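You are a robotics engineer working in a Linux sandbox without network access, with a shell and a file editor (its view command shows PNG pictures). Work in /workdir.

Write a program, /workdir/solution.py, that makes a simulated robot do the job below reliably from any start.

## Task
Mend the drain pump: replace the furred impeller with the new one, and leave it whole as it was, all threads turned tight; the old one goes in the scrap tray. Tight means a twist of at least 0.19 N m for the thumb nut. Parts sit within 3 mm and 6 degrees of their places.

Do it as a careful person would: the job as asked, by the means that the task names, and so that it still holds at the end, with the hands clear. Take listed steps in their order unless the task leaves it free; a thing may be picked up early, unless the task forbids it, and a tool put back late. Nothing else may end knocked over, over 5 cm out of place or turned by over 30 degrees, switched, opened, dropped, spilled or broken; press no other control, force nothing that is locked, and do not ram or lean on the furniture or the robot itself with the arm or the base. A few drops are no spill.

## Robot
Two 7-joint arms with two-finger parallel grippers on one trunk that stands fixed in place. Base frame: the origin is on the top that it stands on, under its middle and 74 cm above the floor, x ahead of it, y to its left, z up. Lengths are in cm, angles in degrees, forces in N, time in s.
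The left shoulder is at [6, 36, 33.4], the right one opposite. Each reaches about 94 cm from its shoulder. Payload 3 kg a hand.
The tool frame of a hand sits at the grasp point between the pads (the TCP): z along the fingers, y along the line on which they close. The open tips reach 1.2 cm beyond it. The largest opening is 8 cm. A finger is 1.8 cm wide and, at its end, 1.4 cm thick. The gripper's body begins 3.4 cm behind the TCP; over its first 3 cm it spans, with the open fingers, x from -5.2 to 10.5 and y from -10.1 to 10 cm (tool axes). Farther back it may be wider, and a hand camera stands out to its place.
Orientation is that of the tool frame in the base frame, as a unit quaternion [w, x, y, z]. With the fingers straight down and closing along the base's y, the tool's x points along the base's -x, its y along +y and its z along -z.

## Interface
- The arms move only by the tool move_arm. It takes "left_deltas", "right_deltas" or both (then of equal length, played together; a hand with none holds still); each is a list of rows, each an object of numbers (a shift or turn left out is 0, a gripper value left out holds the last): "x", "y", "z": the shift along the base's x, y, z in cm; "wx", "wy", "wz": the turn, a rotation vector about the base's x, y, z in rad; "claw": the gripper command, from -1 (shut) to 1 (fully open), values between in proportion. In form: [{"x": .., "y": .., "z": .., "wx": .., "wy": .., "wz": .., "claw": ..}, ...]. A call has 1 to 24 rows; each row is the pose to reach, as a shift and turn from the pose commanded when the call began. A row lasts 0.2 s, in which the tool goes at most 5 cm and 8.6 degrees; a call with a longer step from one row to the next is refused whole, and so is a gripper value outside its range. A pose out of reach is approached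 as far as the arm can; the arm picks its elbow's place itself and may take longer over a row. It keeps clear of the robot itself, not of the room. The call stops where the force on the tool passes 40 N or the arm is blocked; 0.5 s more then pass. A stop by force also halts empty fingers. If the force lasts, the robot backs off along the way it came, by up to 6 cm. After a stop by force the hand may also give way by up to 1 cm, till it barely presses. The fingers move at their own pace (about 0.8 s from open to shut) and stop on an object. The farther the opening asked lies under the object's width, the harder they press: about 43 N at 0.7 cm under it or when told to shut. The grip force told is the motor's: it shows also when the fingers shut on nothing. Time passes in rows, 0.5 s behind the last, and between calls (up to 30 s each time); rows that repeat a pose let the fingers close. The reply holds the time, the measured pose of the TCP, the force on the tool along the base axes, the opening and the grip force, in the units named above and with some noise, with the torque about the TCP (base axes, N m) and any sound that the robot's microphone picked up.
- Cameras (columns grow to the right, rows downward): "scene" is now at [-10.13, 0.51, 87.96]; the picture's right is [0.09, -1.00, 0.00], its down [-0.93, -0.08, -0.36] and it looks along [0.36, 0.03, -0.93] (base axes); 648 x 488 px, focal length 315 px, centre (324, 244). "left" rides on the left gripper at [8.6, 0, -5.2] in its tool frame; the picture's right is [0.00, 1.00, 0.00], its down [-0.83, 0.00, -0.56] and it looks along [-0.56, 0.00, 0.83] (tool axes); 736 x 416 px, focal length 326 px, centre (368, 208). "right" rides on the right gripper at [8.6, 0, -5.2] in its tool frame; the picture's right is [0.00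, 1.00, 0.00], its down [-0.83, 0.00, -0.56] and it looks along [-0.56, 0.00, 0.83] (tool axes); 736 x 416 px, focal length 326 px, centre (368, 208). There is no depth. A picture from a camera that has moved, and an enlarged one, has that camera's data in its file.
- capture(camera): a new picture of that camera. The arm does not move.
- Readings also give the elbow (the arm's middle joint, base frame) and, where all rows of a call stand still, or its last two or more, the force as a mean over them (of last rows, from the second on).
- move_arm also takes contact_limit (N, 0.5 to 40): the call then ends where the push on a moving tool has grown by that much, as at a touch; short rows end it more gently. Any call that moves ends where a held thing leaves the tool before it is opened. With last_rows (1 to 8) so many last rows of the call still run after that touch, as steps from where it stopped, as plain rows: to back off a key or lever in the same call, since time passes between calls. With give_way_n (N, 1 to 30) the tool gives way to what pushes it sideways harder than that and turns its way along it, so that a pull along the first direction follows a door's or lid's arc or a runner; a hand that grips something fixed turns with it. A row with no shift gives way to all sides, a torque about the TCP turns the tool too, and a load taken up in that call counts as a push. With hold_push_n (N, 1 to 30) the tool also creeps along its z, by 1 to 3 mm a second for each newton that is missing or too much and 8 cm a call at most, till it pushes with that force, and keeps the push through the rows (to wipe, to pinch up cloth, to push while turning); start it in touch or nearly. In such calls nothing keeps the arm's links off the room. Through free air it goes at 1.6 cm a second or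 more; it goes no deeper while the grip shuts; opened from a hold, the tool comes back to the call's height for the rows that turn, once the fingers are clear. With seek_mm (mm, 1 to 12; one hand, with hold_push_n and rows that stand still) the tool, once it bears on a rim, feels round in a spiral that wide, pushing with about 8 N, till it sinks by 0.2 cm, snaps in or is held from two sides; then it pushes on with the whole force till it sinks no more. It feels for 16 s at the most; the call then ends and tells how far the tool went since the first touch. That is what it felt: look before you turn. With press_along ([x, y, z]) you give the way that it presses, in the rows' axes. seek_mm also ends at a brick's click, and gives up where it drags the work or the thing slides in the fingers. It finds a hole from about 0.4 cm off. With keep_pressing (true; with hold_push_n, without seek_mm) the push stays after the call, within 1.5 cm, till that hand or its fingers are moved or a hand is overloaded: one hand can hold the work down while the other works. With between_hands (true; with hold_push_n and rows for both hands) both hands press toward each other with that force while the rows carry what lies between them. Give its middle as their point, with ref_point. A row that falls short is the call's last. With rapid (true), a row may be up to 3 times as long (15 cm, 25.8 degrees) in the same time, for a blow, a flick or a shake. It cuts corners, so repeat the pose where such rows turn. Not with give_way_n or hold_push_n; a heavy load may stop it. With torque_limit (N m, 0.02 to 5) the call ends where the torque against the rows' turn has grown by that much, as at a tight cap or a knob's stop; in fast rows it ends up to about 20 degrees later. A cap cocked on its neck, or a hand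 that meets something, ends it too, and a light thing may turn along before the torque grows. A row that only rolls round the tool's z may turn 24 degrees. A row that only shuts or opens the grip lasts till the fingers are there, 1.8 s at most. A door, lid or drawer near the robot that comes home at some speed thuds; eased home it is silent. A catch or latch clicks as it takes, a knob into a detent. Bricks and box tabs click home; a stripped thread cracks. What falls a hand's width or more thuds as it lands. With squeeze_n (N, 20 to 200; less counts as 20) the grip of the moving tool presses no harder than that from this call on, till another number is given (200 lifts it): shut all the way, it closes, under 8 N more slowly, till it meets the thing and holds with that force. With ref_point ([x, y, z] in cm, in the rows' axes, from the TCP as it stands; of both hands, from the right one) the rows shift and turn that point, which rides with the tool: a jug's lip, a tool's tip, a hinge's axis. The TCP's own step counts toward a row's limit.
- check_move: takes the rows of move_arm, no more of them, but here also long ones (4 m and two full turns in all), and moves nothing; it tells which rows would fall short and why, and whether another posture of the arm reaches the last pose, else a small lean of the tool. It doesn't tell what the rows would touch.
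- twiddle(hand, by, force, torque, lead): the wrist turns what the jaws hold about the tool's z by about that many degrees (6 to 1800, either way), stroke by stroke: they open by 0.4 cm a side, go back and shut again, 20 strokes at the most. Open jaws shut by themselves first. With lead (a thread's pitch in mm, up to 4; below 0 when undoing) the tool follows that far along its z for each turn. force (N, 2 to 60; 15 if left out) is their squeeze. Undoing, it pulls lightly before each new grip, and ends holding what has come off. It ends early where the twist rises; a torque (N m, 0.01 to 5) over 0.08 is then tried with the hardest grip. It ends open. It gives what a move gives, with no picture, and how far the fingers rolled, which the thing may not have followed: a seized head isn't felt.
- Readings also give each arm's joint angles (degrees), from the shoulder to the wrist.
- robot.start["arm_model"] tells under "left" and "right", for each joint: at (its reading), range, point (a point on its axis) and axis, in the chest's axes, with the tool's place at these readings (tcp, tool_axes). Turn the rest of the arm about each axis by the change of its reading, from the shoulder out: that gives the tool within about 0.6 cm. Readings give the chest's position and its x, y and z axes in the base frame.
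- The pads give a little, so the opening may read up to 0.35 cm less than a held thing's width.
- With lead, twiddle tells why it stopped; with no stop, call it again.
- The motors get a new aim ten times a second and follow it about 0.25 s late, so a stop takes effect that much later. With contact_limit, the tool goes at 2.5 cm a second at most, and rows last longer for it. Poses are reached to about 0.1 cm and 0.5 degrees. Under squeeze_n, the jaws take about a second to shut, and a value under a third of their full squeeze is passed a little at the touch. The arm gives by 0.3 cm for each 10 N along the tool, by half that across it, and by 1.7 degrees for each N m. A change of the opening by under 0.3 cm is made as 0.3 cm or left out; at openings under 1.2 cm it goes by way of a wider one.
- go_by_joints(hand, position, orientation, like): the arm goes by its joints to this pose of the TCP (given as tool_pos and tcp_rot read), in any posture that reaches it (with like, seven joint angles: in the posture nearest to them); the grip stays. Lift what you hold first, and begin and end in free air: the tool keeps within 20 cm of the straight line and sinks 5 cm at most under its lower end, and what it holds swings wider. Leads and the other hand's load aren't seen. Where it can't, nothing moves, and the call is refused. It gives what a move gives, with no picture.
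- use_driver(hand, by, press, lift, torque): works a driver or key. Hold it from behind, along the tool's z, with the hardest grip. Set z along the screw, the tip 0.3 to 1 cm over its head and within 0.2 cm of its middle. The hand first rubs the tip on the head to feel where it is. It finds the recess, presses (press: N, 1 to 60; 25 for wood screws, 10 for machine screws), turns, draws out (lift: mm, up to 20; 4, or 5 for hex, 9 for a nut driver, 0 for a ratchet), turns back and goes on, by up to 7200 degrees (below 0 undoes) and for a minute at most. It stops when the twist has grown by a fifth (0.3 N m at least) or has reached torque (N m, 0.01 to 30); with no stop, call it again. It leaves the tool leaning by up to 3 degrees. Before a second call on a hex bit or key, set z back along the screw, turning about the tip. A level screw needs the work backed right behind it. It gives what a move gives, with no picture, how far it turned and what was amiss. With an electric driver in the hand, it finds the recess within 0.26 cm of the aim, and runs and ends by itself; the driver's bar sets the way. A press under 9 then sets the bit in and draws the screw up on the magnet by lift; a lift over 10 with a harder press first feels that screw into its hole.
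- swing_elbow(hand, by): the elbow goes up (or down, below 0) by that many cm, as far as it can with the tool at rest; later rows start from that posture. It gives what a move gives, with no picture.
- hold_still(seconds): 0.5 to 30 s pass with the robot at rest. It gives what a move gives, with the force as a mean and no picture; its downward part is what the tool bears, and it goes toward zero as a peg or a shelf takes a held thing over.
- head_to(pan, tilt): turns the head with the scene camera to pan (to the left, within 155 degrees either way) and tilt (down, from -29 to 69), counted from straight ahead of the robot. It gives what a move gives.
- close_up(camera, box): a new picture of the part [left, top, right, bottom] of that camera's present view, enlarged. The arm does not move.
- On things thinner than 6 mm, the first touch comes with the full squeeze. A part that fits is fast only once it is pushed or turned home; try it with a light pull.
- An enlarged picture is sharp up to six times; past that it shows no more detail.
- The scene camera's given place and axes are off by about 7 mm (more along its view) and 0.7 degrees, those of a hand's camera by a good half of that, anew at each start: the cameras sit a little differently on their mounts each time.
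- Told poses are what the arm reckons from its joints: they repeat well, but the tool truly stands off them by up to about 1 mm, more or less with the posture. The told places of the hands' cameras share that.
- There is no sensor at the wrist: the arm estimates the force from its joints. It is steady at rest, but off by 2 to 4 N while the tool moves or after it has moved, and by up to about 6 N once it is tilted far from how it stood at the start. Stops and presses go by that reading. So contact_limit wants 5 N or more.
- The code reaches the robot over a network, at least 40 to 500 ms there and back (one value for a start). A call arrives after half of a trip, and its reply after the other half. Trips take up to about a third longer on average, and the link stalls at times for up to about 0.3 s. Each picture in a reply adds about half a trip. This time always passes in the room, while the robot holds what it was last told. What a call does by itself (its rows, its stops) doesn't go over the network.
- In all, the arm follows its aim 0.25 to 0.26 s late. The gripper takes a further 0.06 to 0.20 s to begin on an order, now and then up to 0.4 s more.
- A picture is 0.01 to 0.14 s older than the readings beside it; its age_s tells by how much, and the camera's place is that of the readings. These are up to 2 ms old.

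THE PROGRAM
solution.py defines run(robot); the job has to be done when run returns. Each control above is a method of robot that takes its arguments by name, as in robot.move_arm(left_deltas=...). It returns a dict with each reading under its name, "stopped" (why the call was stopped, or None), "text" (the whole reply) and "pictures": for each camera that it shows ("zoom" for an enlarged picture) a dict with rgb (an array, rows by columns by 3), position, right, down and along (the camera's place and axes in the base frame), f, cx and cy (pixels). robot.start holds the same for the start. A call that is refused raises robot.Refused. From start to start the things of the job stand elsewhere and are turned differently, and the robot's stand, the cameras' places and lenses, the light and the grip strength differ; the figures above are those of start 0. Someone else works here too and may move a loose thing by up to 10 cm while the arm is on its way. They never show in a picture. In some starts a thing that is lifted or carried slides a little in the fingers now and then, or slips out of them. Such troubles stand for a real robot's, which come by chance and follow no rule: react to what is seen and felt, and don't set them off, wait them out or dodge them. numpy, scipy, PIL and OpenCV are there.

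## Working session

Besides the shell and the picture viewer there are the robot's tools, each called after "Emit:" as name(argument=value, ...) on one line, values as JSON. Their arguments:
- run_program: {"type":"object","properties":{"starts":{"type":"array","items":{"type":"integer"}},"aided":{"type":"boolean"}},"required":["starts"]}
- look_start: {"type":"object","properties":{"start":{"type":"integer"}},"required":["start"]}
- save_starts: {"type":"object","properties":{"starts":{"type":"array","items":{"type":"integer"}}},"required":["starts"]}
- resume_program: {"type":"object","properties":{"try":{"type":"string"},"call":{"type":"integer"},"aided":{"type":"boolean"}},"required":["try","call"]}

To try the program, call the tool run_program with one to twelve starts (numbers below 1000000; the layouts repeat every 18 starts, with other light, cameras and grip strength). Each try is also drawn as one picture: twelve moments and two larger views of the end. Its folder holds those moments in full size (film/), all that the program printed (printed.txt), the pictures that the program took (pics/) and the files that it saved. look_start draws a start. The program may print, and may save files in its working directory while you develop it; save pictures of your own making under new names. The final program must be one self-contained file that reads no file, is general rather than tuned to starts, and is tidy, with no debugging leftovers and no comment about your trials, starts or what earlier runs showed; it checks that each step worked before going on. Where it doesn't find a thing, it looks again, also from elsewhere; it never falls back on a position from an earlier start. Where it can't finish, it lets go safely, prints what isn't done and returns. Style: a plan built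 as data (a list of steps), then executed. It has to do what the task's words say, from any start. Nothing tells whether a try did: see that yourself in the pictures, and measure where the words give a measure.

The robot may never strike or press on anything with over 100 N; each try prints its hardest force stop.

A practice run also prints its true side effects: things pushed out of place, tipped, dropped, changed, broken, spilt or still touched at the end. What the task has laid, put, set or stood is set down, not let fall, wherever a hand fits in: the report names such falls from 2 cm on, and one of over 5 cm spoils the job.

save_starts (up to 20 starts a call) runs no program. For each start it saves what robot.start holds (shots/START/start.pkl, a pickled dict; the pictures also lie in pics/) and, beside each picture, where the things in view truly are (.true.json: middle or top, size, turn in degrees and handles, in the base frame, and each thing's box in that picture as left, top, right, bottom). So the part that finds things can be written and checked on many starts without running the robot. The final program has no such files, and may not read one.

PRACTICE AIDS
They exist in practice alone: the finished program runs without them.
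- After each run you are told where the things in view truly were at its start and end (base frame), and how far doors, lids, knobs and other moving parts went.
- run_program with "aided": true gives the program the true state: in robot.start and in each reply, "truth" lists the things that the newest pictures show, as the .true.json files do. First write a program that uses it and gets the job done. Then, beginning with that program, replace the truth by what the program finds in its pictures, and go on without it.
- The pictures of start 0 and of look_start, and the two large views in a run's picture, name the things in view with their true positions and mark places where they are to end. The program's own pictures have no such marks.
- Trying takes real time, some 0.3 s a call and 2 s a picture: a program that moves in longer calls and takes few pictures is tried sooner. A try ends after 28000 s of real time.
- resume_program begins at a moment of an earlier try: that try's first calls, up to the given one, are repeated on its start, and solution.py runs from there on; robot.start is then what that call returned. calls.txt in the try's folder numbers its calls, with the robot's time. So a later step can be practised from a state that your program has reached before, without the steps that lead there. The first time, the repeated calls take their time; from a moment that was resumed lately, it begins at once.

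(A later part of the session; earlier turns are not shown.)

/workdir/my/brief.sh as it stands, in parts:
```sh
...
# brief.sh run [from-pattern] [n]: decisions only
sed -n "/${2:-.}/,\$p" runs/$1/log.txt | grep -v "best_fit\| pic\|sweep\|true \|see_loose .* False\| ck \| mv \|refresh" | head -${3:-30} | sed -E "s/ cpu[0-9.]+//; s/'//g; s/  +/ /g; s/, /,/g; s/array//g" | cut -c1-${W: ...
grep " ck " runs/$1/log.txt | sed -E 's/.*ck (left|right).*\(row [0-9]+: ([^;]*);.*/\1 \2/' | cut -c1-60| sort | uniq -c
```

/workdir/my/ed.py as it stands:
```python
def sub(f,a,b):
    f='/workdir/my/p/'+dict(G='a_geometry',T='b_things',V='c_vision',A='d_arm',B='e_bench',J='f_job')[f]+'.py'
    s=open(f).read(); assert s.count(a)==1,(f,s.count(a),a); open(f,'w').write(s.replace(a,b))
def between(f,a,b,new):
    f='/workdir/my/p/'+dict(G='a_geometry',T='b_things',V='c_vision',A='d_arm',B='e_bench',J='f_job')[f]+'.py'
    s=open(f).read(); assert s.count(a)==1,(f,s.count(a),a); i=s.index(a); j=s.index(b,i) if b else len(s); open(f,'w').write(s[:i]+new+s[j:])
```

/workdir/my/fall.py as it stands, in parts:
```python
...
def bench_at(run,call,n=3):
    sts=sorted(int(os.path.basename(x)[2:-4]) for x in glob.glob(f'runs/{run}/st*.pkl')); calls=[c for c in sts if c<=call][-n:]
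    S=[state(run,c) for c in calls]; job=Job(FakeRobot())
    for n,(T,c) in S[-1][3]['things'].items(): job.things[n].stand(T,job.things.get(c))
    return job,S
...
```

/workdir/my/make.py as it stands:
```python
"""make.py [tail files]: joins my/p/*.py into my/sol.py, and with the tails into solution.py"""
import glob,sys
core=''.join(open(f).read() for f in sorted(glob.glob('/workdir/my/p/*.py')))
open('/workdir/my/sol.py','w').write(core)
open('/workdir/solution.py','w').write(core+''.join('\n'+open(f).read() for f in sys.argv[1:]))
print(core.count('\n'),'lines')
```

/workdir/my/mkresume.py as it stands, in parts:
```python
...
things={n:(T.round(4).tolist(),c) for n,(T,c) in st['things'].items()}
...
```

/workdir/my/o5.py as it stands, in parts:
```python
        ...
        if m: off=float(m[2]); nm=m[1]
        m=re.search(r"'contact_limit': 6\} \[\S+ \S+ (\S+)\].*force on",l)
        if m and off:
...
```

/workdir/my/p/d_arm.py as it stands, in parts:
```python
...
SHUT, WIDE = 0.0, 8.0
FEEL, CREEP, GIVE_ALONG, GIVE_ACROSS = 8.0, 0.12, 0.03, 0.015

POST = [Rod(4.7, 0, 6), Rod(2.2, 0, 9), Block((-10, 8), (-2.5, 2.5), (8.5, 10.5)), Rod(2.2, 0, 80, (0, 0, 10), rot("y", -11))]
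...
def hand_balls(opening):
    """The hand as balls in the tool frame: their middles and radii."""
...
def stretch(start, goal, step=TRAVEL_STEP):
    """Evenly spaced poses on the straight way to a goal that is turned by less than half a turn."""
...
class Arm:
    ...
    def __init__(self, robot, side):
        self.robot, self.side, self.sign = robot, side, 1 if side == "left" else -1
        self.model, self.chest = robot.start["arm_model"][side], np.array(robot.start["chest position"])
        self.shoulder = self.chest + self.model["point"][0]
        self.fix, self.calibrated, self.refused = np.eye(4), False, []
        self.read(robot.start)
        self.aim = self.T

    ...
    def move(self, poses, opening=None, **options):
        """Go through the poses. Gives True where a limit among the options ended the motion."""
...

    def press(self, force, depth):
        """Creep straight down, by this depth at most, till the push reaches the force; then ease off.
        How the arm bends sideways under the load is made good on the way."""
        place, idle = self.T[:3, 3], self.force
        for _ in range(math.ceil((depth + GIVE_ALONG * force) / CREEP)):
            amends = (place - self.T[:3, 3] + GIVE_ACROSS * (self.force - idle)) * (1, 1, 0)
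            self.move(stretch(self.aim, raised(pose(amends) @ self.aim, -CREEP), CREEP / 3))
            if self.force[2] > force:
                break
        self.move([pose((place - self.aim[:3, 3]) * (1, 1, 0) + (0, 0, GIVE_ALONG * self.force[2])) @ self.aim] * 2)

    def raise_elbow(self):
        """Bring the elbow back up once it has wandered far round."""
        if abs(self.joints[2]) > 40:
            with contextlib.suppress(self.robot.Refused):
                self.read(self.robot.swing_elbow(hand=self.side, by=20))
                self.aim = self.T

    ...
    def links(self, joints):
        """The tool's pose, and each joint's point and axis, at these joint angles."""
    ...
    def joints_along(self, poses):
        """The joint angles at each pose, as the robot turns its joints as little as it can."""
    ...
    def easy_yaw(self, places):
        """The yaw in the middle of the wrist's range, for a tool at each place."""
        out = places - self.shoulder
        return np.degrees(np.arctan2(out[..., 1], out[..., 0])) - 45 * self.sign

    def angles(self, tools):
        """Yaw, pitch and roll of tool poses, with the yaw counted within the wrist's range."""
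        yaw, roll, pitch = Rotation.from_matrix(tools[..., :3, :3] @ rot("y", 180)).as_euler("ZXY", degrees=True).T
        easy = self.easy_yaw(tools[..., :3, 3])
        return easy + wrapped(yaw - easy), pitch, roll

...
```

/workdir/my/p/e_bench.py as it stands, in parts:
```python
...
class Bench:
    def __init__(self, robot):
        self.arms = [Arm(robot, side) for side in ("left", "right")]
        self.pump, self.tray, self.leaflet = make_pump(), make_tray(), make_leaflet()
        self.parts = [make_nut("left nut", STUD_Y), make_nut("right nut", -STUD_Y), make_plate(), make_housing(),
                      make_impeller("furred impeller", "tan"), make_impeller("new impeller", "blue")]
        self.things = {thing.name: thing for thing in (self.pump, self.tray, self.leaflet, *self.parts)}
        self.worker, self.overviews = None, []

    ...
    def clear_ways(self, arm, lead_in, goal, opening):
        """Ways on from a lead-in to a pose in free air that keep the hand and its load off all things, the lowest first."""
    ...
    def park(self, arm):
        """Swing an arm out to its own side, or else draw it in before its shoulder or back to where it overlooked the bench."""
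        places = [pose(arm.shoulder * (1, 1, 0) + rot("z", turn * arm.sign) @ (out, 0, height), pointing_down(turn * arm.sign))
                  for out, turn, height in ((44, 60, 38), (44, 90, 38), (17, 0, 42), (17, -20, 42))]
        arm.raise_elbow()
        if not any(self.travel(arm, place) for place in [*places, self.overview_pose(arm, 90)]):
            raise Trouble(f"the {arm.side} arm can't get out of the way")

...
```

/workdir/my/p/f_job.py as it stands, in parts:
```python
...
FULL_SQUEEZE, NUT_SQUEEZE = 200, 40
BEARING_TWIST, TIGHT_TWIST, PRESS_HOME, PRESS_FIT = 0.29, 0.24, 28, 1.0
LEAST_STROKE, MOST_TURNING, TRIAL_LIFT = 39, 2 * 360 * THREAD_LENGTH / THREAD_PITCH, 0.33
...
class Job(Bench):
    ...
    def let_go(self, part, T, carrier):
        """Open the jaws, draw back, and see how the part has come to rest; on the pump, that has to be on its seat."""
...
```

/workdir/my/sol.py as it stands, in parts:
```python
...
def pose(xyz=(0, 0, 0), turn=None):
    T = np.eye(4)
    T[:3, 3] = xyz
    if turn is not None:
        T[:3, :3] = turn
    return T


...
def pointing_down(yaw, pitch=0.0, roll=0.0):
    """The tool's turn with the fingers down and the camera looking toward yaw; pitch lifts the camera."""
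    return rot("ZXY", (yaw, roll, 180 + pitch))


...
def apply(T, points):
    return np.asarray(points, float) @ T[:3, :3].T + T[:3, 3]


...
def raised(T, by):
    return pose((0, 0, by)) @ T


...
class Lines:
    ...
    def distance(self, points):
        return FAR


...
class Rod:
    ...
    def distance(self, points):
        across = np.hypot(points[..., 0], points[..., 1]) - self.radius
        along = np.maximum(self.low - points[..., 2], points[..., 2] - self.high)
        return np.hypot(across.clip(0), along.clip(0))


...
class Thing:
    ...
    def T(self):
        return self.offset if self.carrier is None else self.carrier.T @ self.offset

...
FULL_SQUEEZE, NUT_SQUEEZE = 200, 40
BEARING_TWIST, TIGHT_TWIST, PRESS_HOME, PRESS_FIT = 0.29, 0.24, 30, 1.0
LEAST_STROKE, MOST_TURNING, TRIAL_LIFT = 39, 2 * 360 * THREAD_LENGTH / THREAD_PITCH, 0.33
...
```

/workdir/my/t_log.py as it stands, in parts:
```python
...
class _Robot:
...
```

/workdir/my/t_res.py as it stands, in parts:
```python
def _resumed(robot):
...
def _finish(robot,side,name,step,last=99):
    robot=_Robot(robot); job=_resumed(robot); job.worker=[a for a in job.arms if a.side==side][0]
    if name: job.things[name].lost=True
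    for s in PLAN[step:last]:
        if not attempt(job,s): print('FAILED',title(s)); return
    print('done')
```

```bash
cd /workdir && python3 - <<'EOF'
import sys; sys.path.insert(0,'my')
from ed import *
sub('J','= 0.29, 0.24, 28, 1.0','= 0.29, 0.24, 30, 1.0')
EOF
python3 my/mkresume.py 042_start60 286 && cat > my/t_x.py <<'EOF'
def run(robot):
    robot=_Robot(robot); job=_resumed(robot); arm=job.worker=job.arms[1]
    arm.press(PRESS_HOME, PRESS_FIT + 0.5)
    part=job.things['new impeller']
    job.let_go(part, job.pump.T @ part.seats[1], job.pump)
    job.park(arm)
    print('done')
EOF
python3 my/make.py my/t_log.py my/t_res.py my/t_x.py
```

```text
1729 lines
```

Emit:
resume_program(try="042_start60", call=286)

```text
start 60: the program crashed; ended at 603 s after 17 calls; force stops 0; side effects: none; picture: runs/043_start60/film.png
truly, at the start (base frame, cm): pump housing middle [19.4, -3.0, 9.9], turned -90.0 degrees; clamp plate middle [21.0, -3.0, 11.6], turned -90.0 degrees; thumb nut middle [21.0, 1.6, 11.8], turned -90.0 degrees; thumb nut middle [21.0, -7.6, 11.8], turned -90.0 degrees; scrap tray top [34.7, 18.6, 0.4], turned 46.0 degrees; drain pump leaflet middle [51.2, -16.0, 13.3], turned -79.0 degrees; scrap tray middle [34.7, 18.6, 1.5], turned 46.0 degrees
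truly, at the end (base frame, cm): new impeller middle [21.0, -3.1, 9.1], turned -150.0 degrees; pump housing middle [51.8, 16.6, 2.9], turned 30.0 degrees; clamp plate middle [33.0, -27.0, 0.9], turned -150.0 degrees; thumb nut middle [32.8, -18.0, 0.7], turned -64.0 degrees; thumb nut middle [33.0, 3.0, 0.7], turned -135.0 degrees; furred impeller middle [35.0, 18.2, 1.7], turned 17.0 degrees; scrap tray top [34.7, 18.6, 0.4], turned 46.0 degrees; scrap tray middle [34.7, 18.6, 1.5], turned 46.0 degrees; drain pump leaflet middle [51.2, -16.0, 13.3], turned -79.0 degrees
Traceback (most recent call last):
  File "solution.py", line 1823, in run
    job.let_go(part, job.pump.T @ part.seats[1], job.pump)
    ~~~~~~~~~~^^^^^^^^^^^^^^^^^^^^^^^^^^^^^^^^^^^^^^^^^^^^
  File "solution.py", line 1461, in let_go
    raise missing(part, "doesn't sit in its place")
<run_path>.Trouble: the new impeller doesn't sit in its place
```

```bash
cd /workdir && sed -E "s/ cpu[0-9.]+//; s/'//g; s/  +/ /g; s/, /,/g" runs/043_start60/log.txt | cut -c1-170
```

```text
[2 582s] mv r 3 [21.05,-2.95,11.28] F [1.3,2.4,0.3] Tz 0.03 w 1.38 g 37.8 j [3,-6,66,-95] e 65 
[3 584s] mv r 4 [21.06,-2.93,11.27] F [-1.3,-2.8,8.1] Tz 0.03 w 1.38 g 38.0 j [3,-6,67,-94] e 65 
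[4 585s] mv r 4 [21.08,-2.93,11.2] F [-2.8,-1.3,11.7] Tz 0.1 w 1.38 g 38.1 j [2,-5,67,-94] e 65 
[5 587s] mv r 4 [21.06,-2.95,11.11] F [1.1,-1.3,12.6] Tz 0.03 w 1.38 g 37.9 j [2,-5,67,-94] e 65 
[6 588s] mv r 4 [21.06,-2.94,11.09] F [0.6,-2.6,15.4] Tz -0.02 w 1.38 g 37.5 j [2,-5,67,-93] e 65 
[7 590s] mv r 4 [21.06,-2.95,10.94] F [-2.4,1.2,16.4] Tz -0.09 w 1.38 g 38.8 j [1,-5,67,-93] e 65 
[8 591s] mv r 4 [21.07,-2.96,10.8] F [1.7,-1.6,19.0] Tz 0.15 w 1.38 g 38.0 j [0,-4,68,-92] e 65 
[9 592s] mv r 4 [21.09,-2.96,10.74] F [-1.0,-0.5,19.5] Tz -0.02 w 1.38 g 37.8 j [0,-4,68,-91] e 65 
[10 594s] mv r 4 [21.04,-2.96,10.61] F [1.8,1.0,18.8] Tz -0.01 w 1.38 g 37.8 j [-1,-3,68,-90] e 65 
[11 595s] mv r 4 [21.05,-2.99,10.47] F [-0.5,2.2,18.4] Tz 0.15 w 1.38 g 37.8 j [-2,-2,69,-89] e 65 
[12 597s] mv r 4 [21.06,-2.95,10.37] F [0.4,-4.8,25.2] Tz 0.09 w 1.38 g 37.9 j [-2,-2,69,-88] e 65 
[13 598s] mv r 4 [21.06,-2.95,10.32] F [0.4,-5.8,30.3] Tz 0.05 w 1.38 g 38.1 j [-3,-2,69,-87] e 65 
[14 599s] mv r 2 [21.05,-3.04,10.53] F [6.5,8.7,-18.6] Tz -0.11 w 1.38 g 38.3 j [-1,-3,69,-90] e 65 
[15 601s] mv r 1 [21.05,-3.04,10.52] F [1.46,0.43,1.82] Tz -0.02 w 2.98 g 0.1 j [-1,-3,69,-90] e 65 
[16 603s] mv r 5 [21.03,-2.99,16.79] F [-0.5,0.0,2.2] Tz -0.25 w 2.98 g 0.1 j [17,-22,55,-106] e 65 
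[17 603s] pic
[17 603s] best_fit [0.08,-0.04,0.0,0.0,-0.0,0.01] 0.88
[17 603s] refresh_pump (21.08 -2.93 -0.05 y0.1 l0.0)
[17 603s] best_fit [-0.05,-0.01,0.26,0.01,-0.05,0.16] 0.90
[17 603s] see_on_pump new impeller True (21.06 -2.97 7.91 y60.3 l0.1)
```

```bash
cd /workdir && python3 - <<'EOF'
import sys; sys.path.insert(0,'my')
from ed import *
between('A','    def press(self, force, depth):','    def raise_elbow','''    def press(self, force, depth):
        """Creep straight down till the push reaches the force, then ease off; the aim sinks by the depth at most.
        How the arm bends sideways under the load is made good on the way."""
        place, idle = self.T[:3, 3], self.force
        for way, push in ((-1, force), (1, FEEL)):
            for _ in range(round(depth / CREEP)):
                if way * (self.force[2] - push) < 0:
                    break
                amends = (place - self.T[:3, 3] + GIVE * (self.force - idle)) * (1, 1, 0)
                self.move(stretch(self.aim, raised(pose(amends) @ self.aim, way * CREEP), CREEP / 2.5))

''')
sub('A','FEEL, CREEP, GIVE_ALONG, GIVE_ACROSS = 8.0, 0.12, 0.03, 0.015','FEEL, CREEP, GIVE = 8.0, 0.1, 0.015')
sub('J','arm.press(PRESS_HOME, PRESS_FIT + 0.5)','arm.press(PRESS_HOME, PRESS_FIT + 1.4)')
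EOF
sed -i 's/PRESS_FIT + 0.5/PRESS_FIT + 1.4/' my/t_x.py; grep -n "GIVE" my/p/*.py; python3 my/make.py my/t_log.py my/t_res.py my/t_x.py
```

```text
my/p/d_arm.py:9:FEEL, CREEP, GIVE = 8.0, 0.1, 0.015
my/p/d_arm.py:159:                amends = (place - self.T[:3, 3] + GIVE * (self.force - idle)) * (1, 1, 0)
1729 lines
```

Emit:
resume_program(try="042_start60", call=286)

```text
start 60: the program ran to its end; ended at 616 s after 24 calls; force stops 0; side effects: none; picture: runs/044_start60/film.png
truly, at the start (base frame, cm): pump housing middle [19.4, -3.0, 9.9], turned -90.0 degrees; clamp plate middle [21.0, -3.0, 11.6], turned -90.0 degrees; thumb nut middle [21.0, 1.6, 11.8], turned -90.0 degrees; thumb nut middle [21.0, -7.6, 11.8], turned -90.0 degrees; scrap tray top [34.7, 18.6, 0.4], turned 46.0 degrees; drain pump leaflet middle [51.2, -16.0, 13.3], turned -79.0 degrees; scrap tray middle [34.7, 18.6, 1.5], turned 46.0 degrees
truly, at the end (base frame, cm): clamp plate middle [33.0, -27.0, 0.9], turned -150.0 degrees; thumb nut middle [32.8, -18.0, 0.7], turned -64.0 degrees
done
```

```bash
cd /workdir && sed -E "s/ cpu[0-9.]+//; s/'//g; s/  +/ /g; s/, /,/g" runs/044_start60/log.txt | cut -c1-130
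```

```text
[2 582s] mv r 3 [21.05,-2.95,11.28] F [1.3,2.4,0.2] Tz 0.03 w 1.38 g 37.8 j [3,-6,66,-95] e 65 
[3 583s] mv r 3 [21.06,-2.93,11.27] F [-1.5,-3.5,7.6] Tz 0.15 w 1.38 g 38.0 j [3,-6,67,-94] e 65 
[4 585s] mv r 4 [21.07,-2.94,11.23] F [-3.4,-2.1,11.0] Tz 0.08 w 1.38 g 38.2 j [3,-6,66,-94] e 65 
[5 586s] mv r 4 [21.06,-2.95,11.14] F [1.0,-1.4,9.7] Tz 0.06 w 1.38 g 37.8 j [2,-5,67,-94] e 65 
[6 588s] mv r 3 [21.08,-2.95,11.1] F [-2.0,-1.9,14.1] Tz -0.09 w 1.38 g 38.4 j [2,-5,67,-94] e 65 
[7 589s] mv r 4 [21.07,-2.96,11.1] F [1.4,-0.9,13.7] Tz -0.02 w 1.38 g 37.8 j [2,-5,67,-94] e 65 
[8 590s] mv r 3 [21.06,-2.95,10.98] F [0.4,-1.1,14.3] Tz -0.09 w 1.38 g 38.0 j [2,-5,67,-93] e 65 
[9 592s] mv r 3 [21.08,-2.98,10.9] F [3.0,3.5,11.1] Tz 0.06 w 1.38 g 38.4 j [1,-4,68,-93] e 65 
[10 593s] mv r 3 [21.06,-2.96,10.81] F [0.8,-1.9,16.8] Tz 0.02 w 1.38 g 37.9 j [0,-4,68,-92] e 65 
[11 594s] mv r 3 [21.07,-2.98,10.69] F [-0.7,0.6,17.8] Tz 0.17 w 1.38 g 38.1 j [0,-4,68,-91] e 65 
[12 595s] mv r 3 [21.06,-2.94,10.6] F [0.2,-1.8,17.7] Tz 0.07 w 1.38 g 38.2 j [-1,-3,69,-90] e 65 
[13 597s] mv r 3 [21.03,-3.0,10.52] F [1.3,-0.2,17.8] Tz -0.01 w 1.38 g 38.1 j [-1,-3,69,-89] e 65 
[14 598s] mv r 3 [21.08,-2.98,10.41] F [-1.2,0.4,18.1] Tz 0.0 w 1.38 g 38.3 j [-2,-2,69,-88] e 65 
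[15 599s] mv r 3 [21.1,-2.96,10.39] F [-1.4,-7.7,31.1] Tz 0.01 w 1.38 g 38.3 j [-2,-2,69,-88] e 65 
[16 601s] mv r 5 [21.09,-2.97,10.39] F [0.3,-3.0,27.2] Tz 0.15 w 1.38 g 38.4 j [-2,-2,69,-88] e 65 
[17 602s] mv r 3 [21.07,-3.0,10.39] F [6.7,9.7,7.8] Tz 0.14 w 1.38 g 38.1 j [-2,-2,69,-88] e 65 
[18 604s] mv r 1 [21.07,-3.0,10.38] F [-0.38,-1.38,1.27] Tz 0.16 w 2.98 g 0.0 j [-2,-2,69,-88] e 65 
[19 606s] mv r 6 [20.73,-3.45,16.18] F [-1.1,-2.6,0.0] Tz -0.29 w 2.98 g 0.0 j [16,-22,56,-107] e 64 
[20 606s] pic
[20 606s] best_fit [0.03,-0.04,0.0,0.0,-0.0,0.01] 0.88
[20 606s] refresh_pump (21.04 -2.94 -0.05 y0.1 l0.0)
[20 606s] best_fit [-0.01,-0.01,0.09,0.0,-0.04,0.43] 0.89
[20 606s] see_on_pump new impeller True (21.04 -2.94 7.74 y60.6 l0.0)
[23 614s] mv r 24 [44.47,-51.59,31.42] F [1.1,-1.8,1.0] Tz 0.02 w 2.98 g 0.1 j [-14,-22,-8,-23] e 66 
[24 616s] mv r 11 [28.01,-74.13,37.99] F [0.4,-1.7,1.9] Tz 0.06 w 2.98 g 0.1 j [-37,-22,-20,7] e 66 
```

```bash
cd /workdir && python3 - <<'EOF'
import sys; sys.path.insert(0,'my')
from ed import *
sub('A','''way * CREEP), CREEP / 2.5))
''','''way * CREEP), CREEP / 2.5))
        self.move([pose((place - self.aim[:3, 3]) * (1, 1, 0)) @ self.aim])
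''')
EOF
python3 my/mkresume.py 042_start59 282 && cat > my/t_x.py <<'EOF'
def run(robot): _finish(robot,'right',None,8,10)
EOF
python3 my/make.py my/t_log.py my/t_res.py my/t_x.py
```

```text
1730 lines
```

Emit:
resume_program(try="042_start59", call=282)

```text
start 59: the program ran to its end; ended at 1246 s after 336 calls; force stops 0; side effects: none; picture: runs/045_start59/film.png
truly, at the start (base frame, cm): pump housing middle [11.6, -1.7, 9.9], turned -135.0 degrees; clamp plate middle [12.7, -2.8, 11.6], turned -135.0 degrees; thumb nut middle [16.0, 0.4, 11.8], turned -135.0 degrees; thumb nut middle [9.5, -6.1, 11.8], turned -135.0 degrees; scrap tray top [31.9, 11.3, 0.4], turned 77.0 degrees; drain pump leaflet middle [39.5, -18.1, 13.3], turned -150.0 degrees
truly, at the end (base frame, cm): new impeller middle [4.1, -9.1, 1.3], turned -30.0 degrees; pump housing middle [36.7, 28.8, 2.9], turned -179.0 degrees; clamp plate middle [48.7, 15.1, 0.9], turned -60.0 degrees; thumb nut middle [30.7, -2.8, 0.7], turned -149.0 degrees; thumb nut middle [42.9, 6.1, 0.7], turned -93.0 degrees; furred impeller middle [31.8, 10.9, 1.7], turned 167.0 degrees; scrap tray top [31.9, 11.3, 0.4], turned 77.0 degrees; drain pump leaflet middle [39.5, -18.1, 13.3], turned -150.0 degrees; scrap tray middle [31.9, 11.3, 1.5], turned 77.0 degrees
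press on new impeller: the new impeller is out of the hands' reach
press on new impeller: the new impeller is out of the hands' reach
press on new impeller: the new impeller is out of the hands' reach
press on new impeller: the new impeller is out of the hands' reach
press on new impeller: the new impeller is out of the hands' reach
press on new impeller: the new impeller is out of the hands' reach
press on new impeller: the new impeller is out of the hands' reach
FAILED press on new impeller
```

```bash
cd /workdir && cat > my/way.sh <<'EOF'
#!/bin/bash
# way.sh RUNDIR [from] [to]: travels and decisions only
awk -v a="${2:-.}" -v b="${3:-ZZZZ}" '$0~a{f=1} $0~b{f=0} f' runs/$1/log.txt | grep -v "best_fit\|  pic\|sweep\|see_loose\|check_hold\|refresh\|contact_limit\| mv . [1-5] " | sed -E "s/ cpu[0-9.]+//; s/'//g; s/  +/ /g; s/, /,/g; s/ F \[[^]]*\] Tz [-0-9.]+//; s/would fall short: row ([0-9]+)[0-9,]* \(row [0-9]+:/r\1/; s/; short by.*//" | cut -c1-130
EOF
chmod +x my/way.sh; my/way.sh 045_start59 | head -60
```

```text
[1 533s] ==== press_on new impeller
[3 540s] mv r 18 [22.96,-35.97,42.0] w 7.97 g 0.1 j [20,-78,-10,16] e 48 
[4 540s] ck left hand r18 the arm would meet the other arm
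[5 540s] ck left hand r19 the arm would meet the other arm
[6 540s] ck left hand r20 the arm would meet the other arm
[7 540s] ck left hand r19 the arm would meet the other arm
[8 540s] ck left hand r20 the arm would meet the other arm
[9 540s] ck left hand r19 the arm would meet the other arm
[10 540s] ck left hand r18 the arm would meet the other arm
[11 540s] ck left hand r20 the arm would meet the other arm
[12 540s] ck left hand r20 the arm would meet the other arm
[13 540s] ck left hand r20 the arm would meet the other arm
[14 540s] ck left hand r20 the arm would meet the other arm
[15 540s] ck left hand r21 the arm would meet the other arm
[16 540s] ck left hand r21 the arm would meet the other arm
[17 540s] ck left hand r22 the arm would meet the other arm
[18 540s] ck left hand r20 the arm would meet the other arm
[19 540s] ck left hand r21 the arm would meet the other arm
[20 540s] ck left hand r21 the arm would meet the other arm
[21 540s] ck left hand r18 the arm would meet the other arm
[22 540s] ck left hand r21 the arm would meet the other arm
[23 540s] ck left hand r22 the arm would meet the other arm
[24 540s] ck left hand r21 the arm would meet the other arm
[25 540s] ck left hand r21 the arm would meet the other arm
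[26 540s] ck left hand r18 the arm would meet the other arm
[27 540s] ck left hand r19 the arm would meet the other arm
[28 540s] ck left hand r20 the arm would meet the other arm
[29 540s] ck left hand r19 the arm would meet the other arm
[30 540s] ck left hand r20 the arm would meet the other arm
[31 540s] ck left hand r19 the arm would meet the other arm
[32 540s] ck left hand r18 the arm would meet the other arm
[33 540s] ck left hand r20 the arm would meet the other arm
[34 540s] ck left hand r20 the arm would meet the other arm
[35 540s] ck left hand r20 the arm would meet the other arm
[36 540s] ck left hand r20 the arm would meet the other arm
[37 540s] ck left hand r21 the arm would meet the other arm
[38 540s] ck left hand r21 the arm would meet the other arm
[39 540s] ck left hand r22 the arm would meet the other arm
[40 540s] ck left hand r20 the arm would meet the other arm
[41 540s] ck left hand r21 the arm would meet the other arm
[42 540s] ck left hand r21 the arm would meet the other arm
[43 540s] ck left hand r18 the arm would meet the other arm
[44 540s] ck left hand r21 the arm would meet the other arm
[45 540s] ck left hand r22 the arm would meet the other arm
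[46 540s] ck left hand r21 the arm would meet the other arm
[47 540s] ck left hand r21 the arm would meet the other arm
[48 540s] ck left hand r21 the arm would meet the other arm
[49 540s] ck left hand r20 the arm would meet the other arm
[50 540s] ck left hand r21 the arm would meet the other arm
[51 540s] ck left hand r21 the arm would meet the other arm
[52 540s] ck left hand r21 the arm would meet the robots body
[53 540s] ck left hand r21 the arm would meet the other arm
[54 540s] ck left hand r21 the arm would meet the other arm
[55 540s] ck left hand r21 the arm would meet the other arm
[56 540s] ck left hand r22 the arm would meet the other arm
[57 540s] ck left hand r21 the arm would meet the other arm
[58 540s] ck left hand r22 the arm would meet the robots body
[59 540s] ck left hand r21 the arm would meet the other arm
[60 540s] ck left hand r18 the arm would meet the other arm
[61 540s] ck left hand r19 the arm would meet the other arm
```

```bash
cd /workdir && grep -h " ck " runs/045_start59/log.txt | head -2 | cut -c1-260; cat > /tmp/r59b.py <<'EOF'
import sys; sys.path.insert(0,'/workdir/my')
from fall import *
from scipy.optimize import least_squares
def setj(arm,T,j0127):
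    def res(q):
        A=arm.links(q)[0]; return np.r_[(A-T)[:3,3],30*(A-T)[:3,:3].ravel(),0.3*(q[[0,1,2,6]]-j0127)]
    r=min((least_squares(res,np.array([j0127[0],j0127[1],j0127[2],150,a,b,j0127[3]],float)) for a in (-60,0,60) for b in (0,70)),key=lambda r:r.cost); arm.joints=r.x; arm.T=arm.aim=T; return r.x.round(),round(r.cost,2)
job,S=bench_at('042_start59',282,1); l,r=job.arms; job.worker=l
p=np.array((27.94,74.08,37.98)); print(setj(l,pose(p,pointing_down(l.easy_yaw(p))),np.array([-37,-22,-21,-38.])))
part=job.things['new impeller']
tool=pose((4.69,-10.0,2.95),pointing_down(-93,30)); over=raised(tool,6)
def report(way):
    J=l.joints_along(way); rb=r.bodies; out=[]
    for k,(T,q) in enumerate(zip(way,J)):
        m,rad=hand_balls(3); hb=apply(T,m); _,pts,_=l.links(q)
        fore=np.linspace(pts[3],pts[5],12)
        d=[((distance([b],hb)-rad).min(),(distance([b],fore)-6).min()) for b in rb]
        d=np.array(d); i=np.unravel_index(d.argmin(),d.shape)
        pole=min((distance([(POST,np.eye(4))],hb)-rad).min(),(distance([(POST,np.eye(4))],fore)-6).min())
        out.append((k*24//len(way)+1,T[:3,3].round().tolist(),round(l.angles(T)[0]),round(d.min(),1),['hand','shoulder','upper','fore'][i[0]],['hand','fore'][i[1]],round(pole,1)))
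    return out
for name,T,j in (('overview',pose((30,-20,46),pointing_down(90,18)),[58,-42,-10,-40.]),('tuck',pose((23,-36,42),pointing_down(0)),[20,-78,-10,16.])):
    print(name,setj(r,T,np.array(j)))
    for n,way in enumerate(itertools.islice(job.clear_ways(l,[],over,3),8)):
        o=report(way+stretch(over,tool,2)); print(' way',n,len(way),'top',round(max(T[2,3] for T in way)),min(o,key=lambda x:x[3]))
        if n==0: print(*o[-20::2],sep='\n')
EOF
python3 /tmp/r59b.py
```

```text
[4 540s]   ck left hand would fall short: row 18, 19, 20, 21, 22, 23, 24 (row 18: the arm would meet the other arm; short by 2.5 cm and 10.0 degrees; another posture of the arm reaches the last pose)
[5 540s]   ck left hand would fall short: row 19, 20, 21, 22, 23, 24 (row 19: the arm would meet the other arm; short by 1.0 cm and 0.0 degrees; another posture of the arm reaches the last pose)
(array([-37., -22., -21., 133.,  -8.,  68., -38.]), np.float64(0.01))
overview (array([ 58., -42., -10., 136., -18., 100., -40.]), np.float64(0.01))
 way 0 42 top 39 (22, [5.0, -10.0, 9.0], -93, np.float64(-1.4), 'shoulder', 'hand', np.float64(-3.5))
(14, [9.0, 4.0, 39.0], -75, np.float64(7.0), 'hand', 'hand', np.float64(1.1))
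(15, [7.0, -2.0, 39.0], -82, np.float64(5.5), 'fore', 'hand', np.float64(-2.7))
(16, [5.0, -7.0, 39.0], -89, np.float64(3.6), 'fore', 'hand', np.float64(-5.9))
(17, [5.0, -10.0, 36.0], -93, np.float64(3.5), 'fore', 'hand', np.float64(-6.0))
(18, [5.0, -10.0, 31.0], -93, np.float64(6.4), 'fore', 'hand', np.float64(-6.0))
(19, [5.0, -10.0, 25.0], -93, np.float64(4.4), 'shoulder', 'hand', np.float64(-6.0))
(20, [5.0, -10.0, 20.0], -93, np.float64(1.9), 'shoulder', 'hand', np.float64(-5.3))
(21, [5.0, -10.0, 14.0], -93, np.float64(-0.5), 'shoulder', 'hand', np.float64(-4.4))
(22, [5.0, -10.0, 9.0], -93, np.float64(-1.4), 'shoulder', 'hand', np.float64(-3.5))
(23, [5.0, -10.0, 5.0], -93, np.float64(-0.2), 'shoulder', 'hand', np.float64(-2.9))
 way 1 43 top 42 (22, [5.0, -10.0, 9.0], -93, np.float64(-1.4), 'shoulder', 'hand', np.float64(-3.3))
 way 2 45 top 45 (23, [5.0, -10.0, 9.0], -93, np.float64(-1.4), 'shoulder', 'hand', np.float64(-3.1))
 way 3 46 top 46 (23, [5.0, -10.0, 9.0], -93, np.float64(-1.4), 'shoulder', 'hand', np.float64(-3.0))
tuck (array([ 20., -78., -10., 158., -10., 100.,  16.]), np.float64(0.01))
 way 0 52 top 38 (22, [5.0, -10.0, 14.0], -93, np.float64(-4.5), 'shoulder', 'hand', np.float64(4.8))
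(16, [22.0, -7.0, 36.0], -77, np.float64(5.3), 'hand', 'hand', np.float64(18.0))
(17, [16.0, -9.0, 36.0], -82, np.float64(2.9), 'hand', 'hand', np.float64(13.8))
(18, [11.0, -10.0, 36.0], -88, np.float64(1.4), 'hand', 'hand', np.float64(10.1))
(18, [5.0, -10.0, 36.0], -93, np.float64(5.0), 'hand', 'hand', np.float64(7.2))
(19, [5.0, -10.0, 31.0], -93, np.float64(2.9), 'shoulder', 'hand', np.float64(7.1))
(20, [5.0, -10.0, 25.0], -93, np.float64(0.2), 'shoulder', 'hand', np.float64(6.6))
(21, [5.0, -10.0, 20.0], -93, np.float64(-2.5), 'shoulder', 'hand', np.float64(5.7))
(22, [5.0, -10.0, 14.0], -93, np.float64(-4.5), 'shoulder', 'hand', np.float64(4.8))
(23, [5.0, -10.0, 9.0], -93, np.float64(-4.5), 'shoulder', 'hand', np.float64(3.9))
(24, [5.0, -10.0, 5.0], -93, np.float64(-4.5), 'shoulder', 'hand', np.float64(3.3))
 way 1 42 top 39 (21, [5.0, -10.0, 14.0], -93, np.float64(-4.5), 'shoulder', 'hand', np.float64(-4.4))
 way 2 53 top 39 (22, [5.0, -10.0, 14.0], -93, np.float64(-4.5), 'shoulder', 'hand', np.float64(4.8))
 way 3 43 top 42 (21, [5.0, -10.0, 15.0], -93, np.float64(-4.5), 'shoulder', 'hand', np.float64(-4.2))
 way 4 54 top 42 (22, [5.0, -10.0, 15.0], -93, np.float64(-4.5), 'shoulder', 'hand', np.float64(4.9))
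 way 5 45 top 45 (22, [5.0, -10.0, 15.0], -93, np.float64(-4.5), 'shoulder', 'hand', np.float64(-3.9))
 way 6 56 top 45 (22, [5.0, -10.0, 15.0], -93, np.float64(-4.5), 'shoulder', 'hand', np.float64(4.9))
 way 7 46 top 46 (22, [5.0, -10.0, 15.0], -93, np.float64(-4.5), 'shoulder', 'hand', np.float64(-3.8))
```

```bash
cd /workdir && for r in 042_start95 045_start59; do echo "-- $r"; my/way.sh $r "==== press_on" "==== seat" | grep "SHOVE\|go_over\|note_lie\|bring_over\|TROUBLE" | uniq -f2 | head -24; done; awk '/SHOVE/{n++} n>=1&&n<=2' runs/042_start95/log.txt | grep "contact_limit" | sed -E "s/'contact_limit'/cl/; s/  +/ /g; s/, /,/g" | cut -c1-170 | head -8
```

```text
-- 042_start95
[291 583s] go_over new impeller False
[291 583s] SHOVE new impeller (4.75 -9.85 -0.00 y-20.4 l0.0)
[321 674s] note_lie new impeller (5.33 -10.12 0.00 y49.9 l0.0) on None
[321 674s] go_over new impeller False
[321 674s] SHOVE new impeller (5.33 -10.12 0.00 y49.9 l0.0)
[352 765s] note_lie new impeller (6.66 -11.44 0.00 y-78.4 l0.0) on None
[357 797s] go_over new impeller (left,2,array([-83.,20.,0.]),0)
[364 810s] bring_over new impeller pump None
[367 817s] bring_over new impeller None ((39.78 0.13 0.00 y-60.0 l0.0),array([-65.,21.,0.]))
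[393 882s] note_lie new impeller (39.84 0.12 0.00 y0.0 l0.0) on None
[395 901s] go_over new impeller (left,0,array([-90.,-0.,0.]),0)
[405 918s] bring_over new impeller pump None
[409 931s] bring_over new impeller None ((39.68 0.18 0.00 y-0.0 l0.0),array([-90.,0.,0.]))
[435 995s] note_lie new impeller (39.70 0.21 0.00 y-0.5 l0.0) on None
[437 1014s] go_over new impeller (left,0,array([-91.,-0.,0.]),0)
[447 1030s] bring_over new impeller pump ((12.70 -2.82 7.68 y-105.0 l0.0),array([-194.,0.,0.]))
-- 045_start59
[70 540s] go_over new impeller False
[70 540s] SHOVE new impeller (4.90 -10.07 0.00 y22.1 l0.0)
[102 642s] note_lie new impeller (4.06 -8.98 0.00 y-2.4 l0.0) on None
[103 656s] go_over new impeller False
[103 656s] SHOVE new impeller (4.06 -8.98 0.00 y-2.4 l0.0)
[141 746s] note_lie new impeller (4.12 -9.04 0.00 y0.5 l0.0) on None
[143 764s] go_over new impeller False
[143 764s] SHOVE new impeller (4.12 -9.04 0.00 y0.5 l0.0)
[151 771s] !!!! TROUBLE the new impeller is out of the hands reach
[173 828s] note_lie new impeller (4.11 -9.05 0.00 y1.3 l0.0) on None
[173 828s] go_over new impeller False
[173 828s] SHOVE new impeller (4.11 -9.05 0.00 y1.3 l0.0)
[191 850s] !!!! TROUBLE the new impeller is out of the hands reach
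[218 921s] note_lie new impeller (4.11 -9.09 0.00 y2.0 l0.0) on None
[218 921s] go_over new impeller False
[218 921s] SHOVE new impeller (4.11 -9.09 0.00 y2.0 l0.0)
[234 949s] !!!! TROUBLE the new impeller is out of the hands reach
[262 1008s] note_lie new impeller (4.12 -9.06 0.00 y0.7 l0.0) on None
[262 1008s] go_over new impeller False
[262 1008s] SHOVE new impeller (4.12 -9.06 0.00 y0.7 l0.0)
[262 1008s] !!!! TROUBLE the new impeller is out of the hands reach
[284 1080s] note_lie new impeller (4.12 -9.05 0.00 y-0.0 l0.0) on None
[284 1080s] go_over new impeller False
[284 1080s] SHOVE new impeller (4.12 -9.05 0.00 y-0.0 l0.0)
[296 608s] mv r 7 {cl: 8.0} [-3.57,-9.05,4.11] F [-1.3,-1.3,1.1] Tz -0.21 w 8.01 g 0.1 j [-21,-13,149,-18] e 63 
[297 612s] mv r 14 {cl: 8.0} [-3.57,-9.07,1.43] F [-0.5,-1.4,0.9] Tz -0.11 w 8.01 g 0.0 j [-10,-25,141,-34] e 59 
[298 613s] mv r 10 {cl: 10} [-2.28,-9.42,1.47] F [-0.4,-1.4,0.0] Tz -0.08 w 8.01 g 0.1 j [-10,-25,140,-37] e 59 row 5 (right hand): the force on the tool changed by as mu
[299 617s] mv r 15 {cl: 15} [-3.54,-9.01,7.34] F [-0.6,-1.7,1.0] Tz -0.25 w 8.01 g 0.1 j [31,-9,94,-1] e 64 
[326 700s] mv r 7 {cl: 8.0} [-3.09,-9.15,4.13] F [0.5,-0.3,0.0] Tz -0.15 w 8.01 g 0.1 j [-19,-14,146,-35] e 62 
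[327 704s] mv r 14 {cl: 8.0} [-2.95,-9.07,1.31] F [-0.6,-0.5,1.9] Tz -0.18 w 8.01 g 0.1 j [-12,-25,142,-51] e 59 
[328 706s] mv r 6 {cl: 10} [-0.64,-10.84,1.33] F [-6.3,-3.6,2.5] Tz -0.34 w 7.95 g 0.1 j [-12,-25,140,-59] e 59 
[329 710s] mv r 18 {cl: 15} [-2.97,-9.13,7.38] F [-1.3,-1.6,1.8] Tz -0.31 w 8.01 g 0.0 j [33,-9,91,-16] e 65 
```

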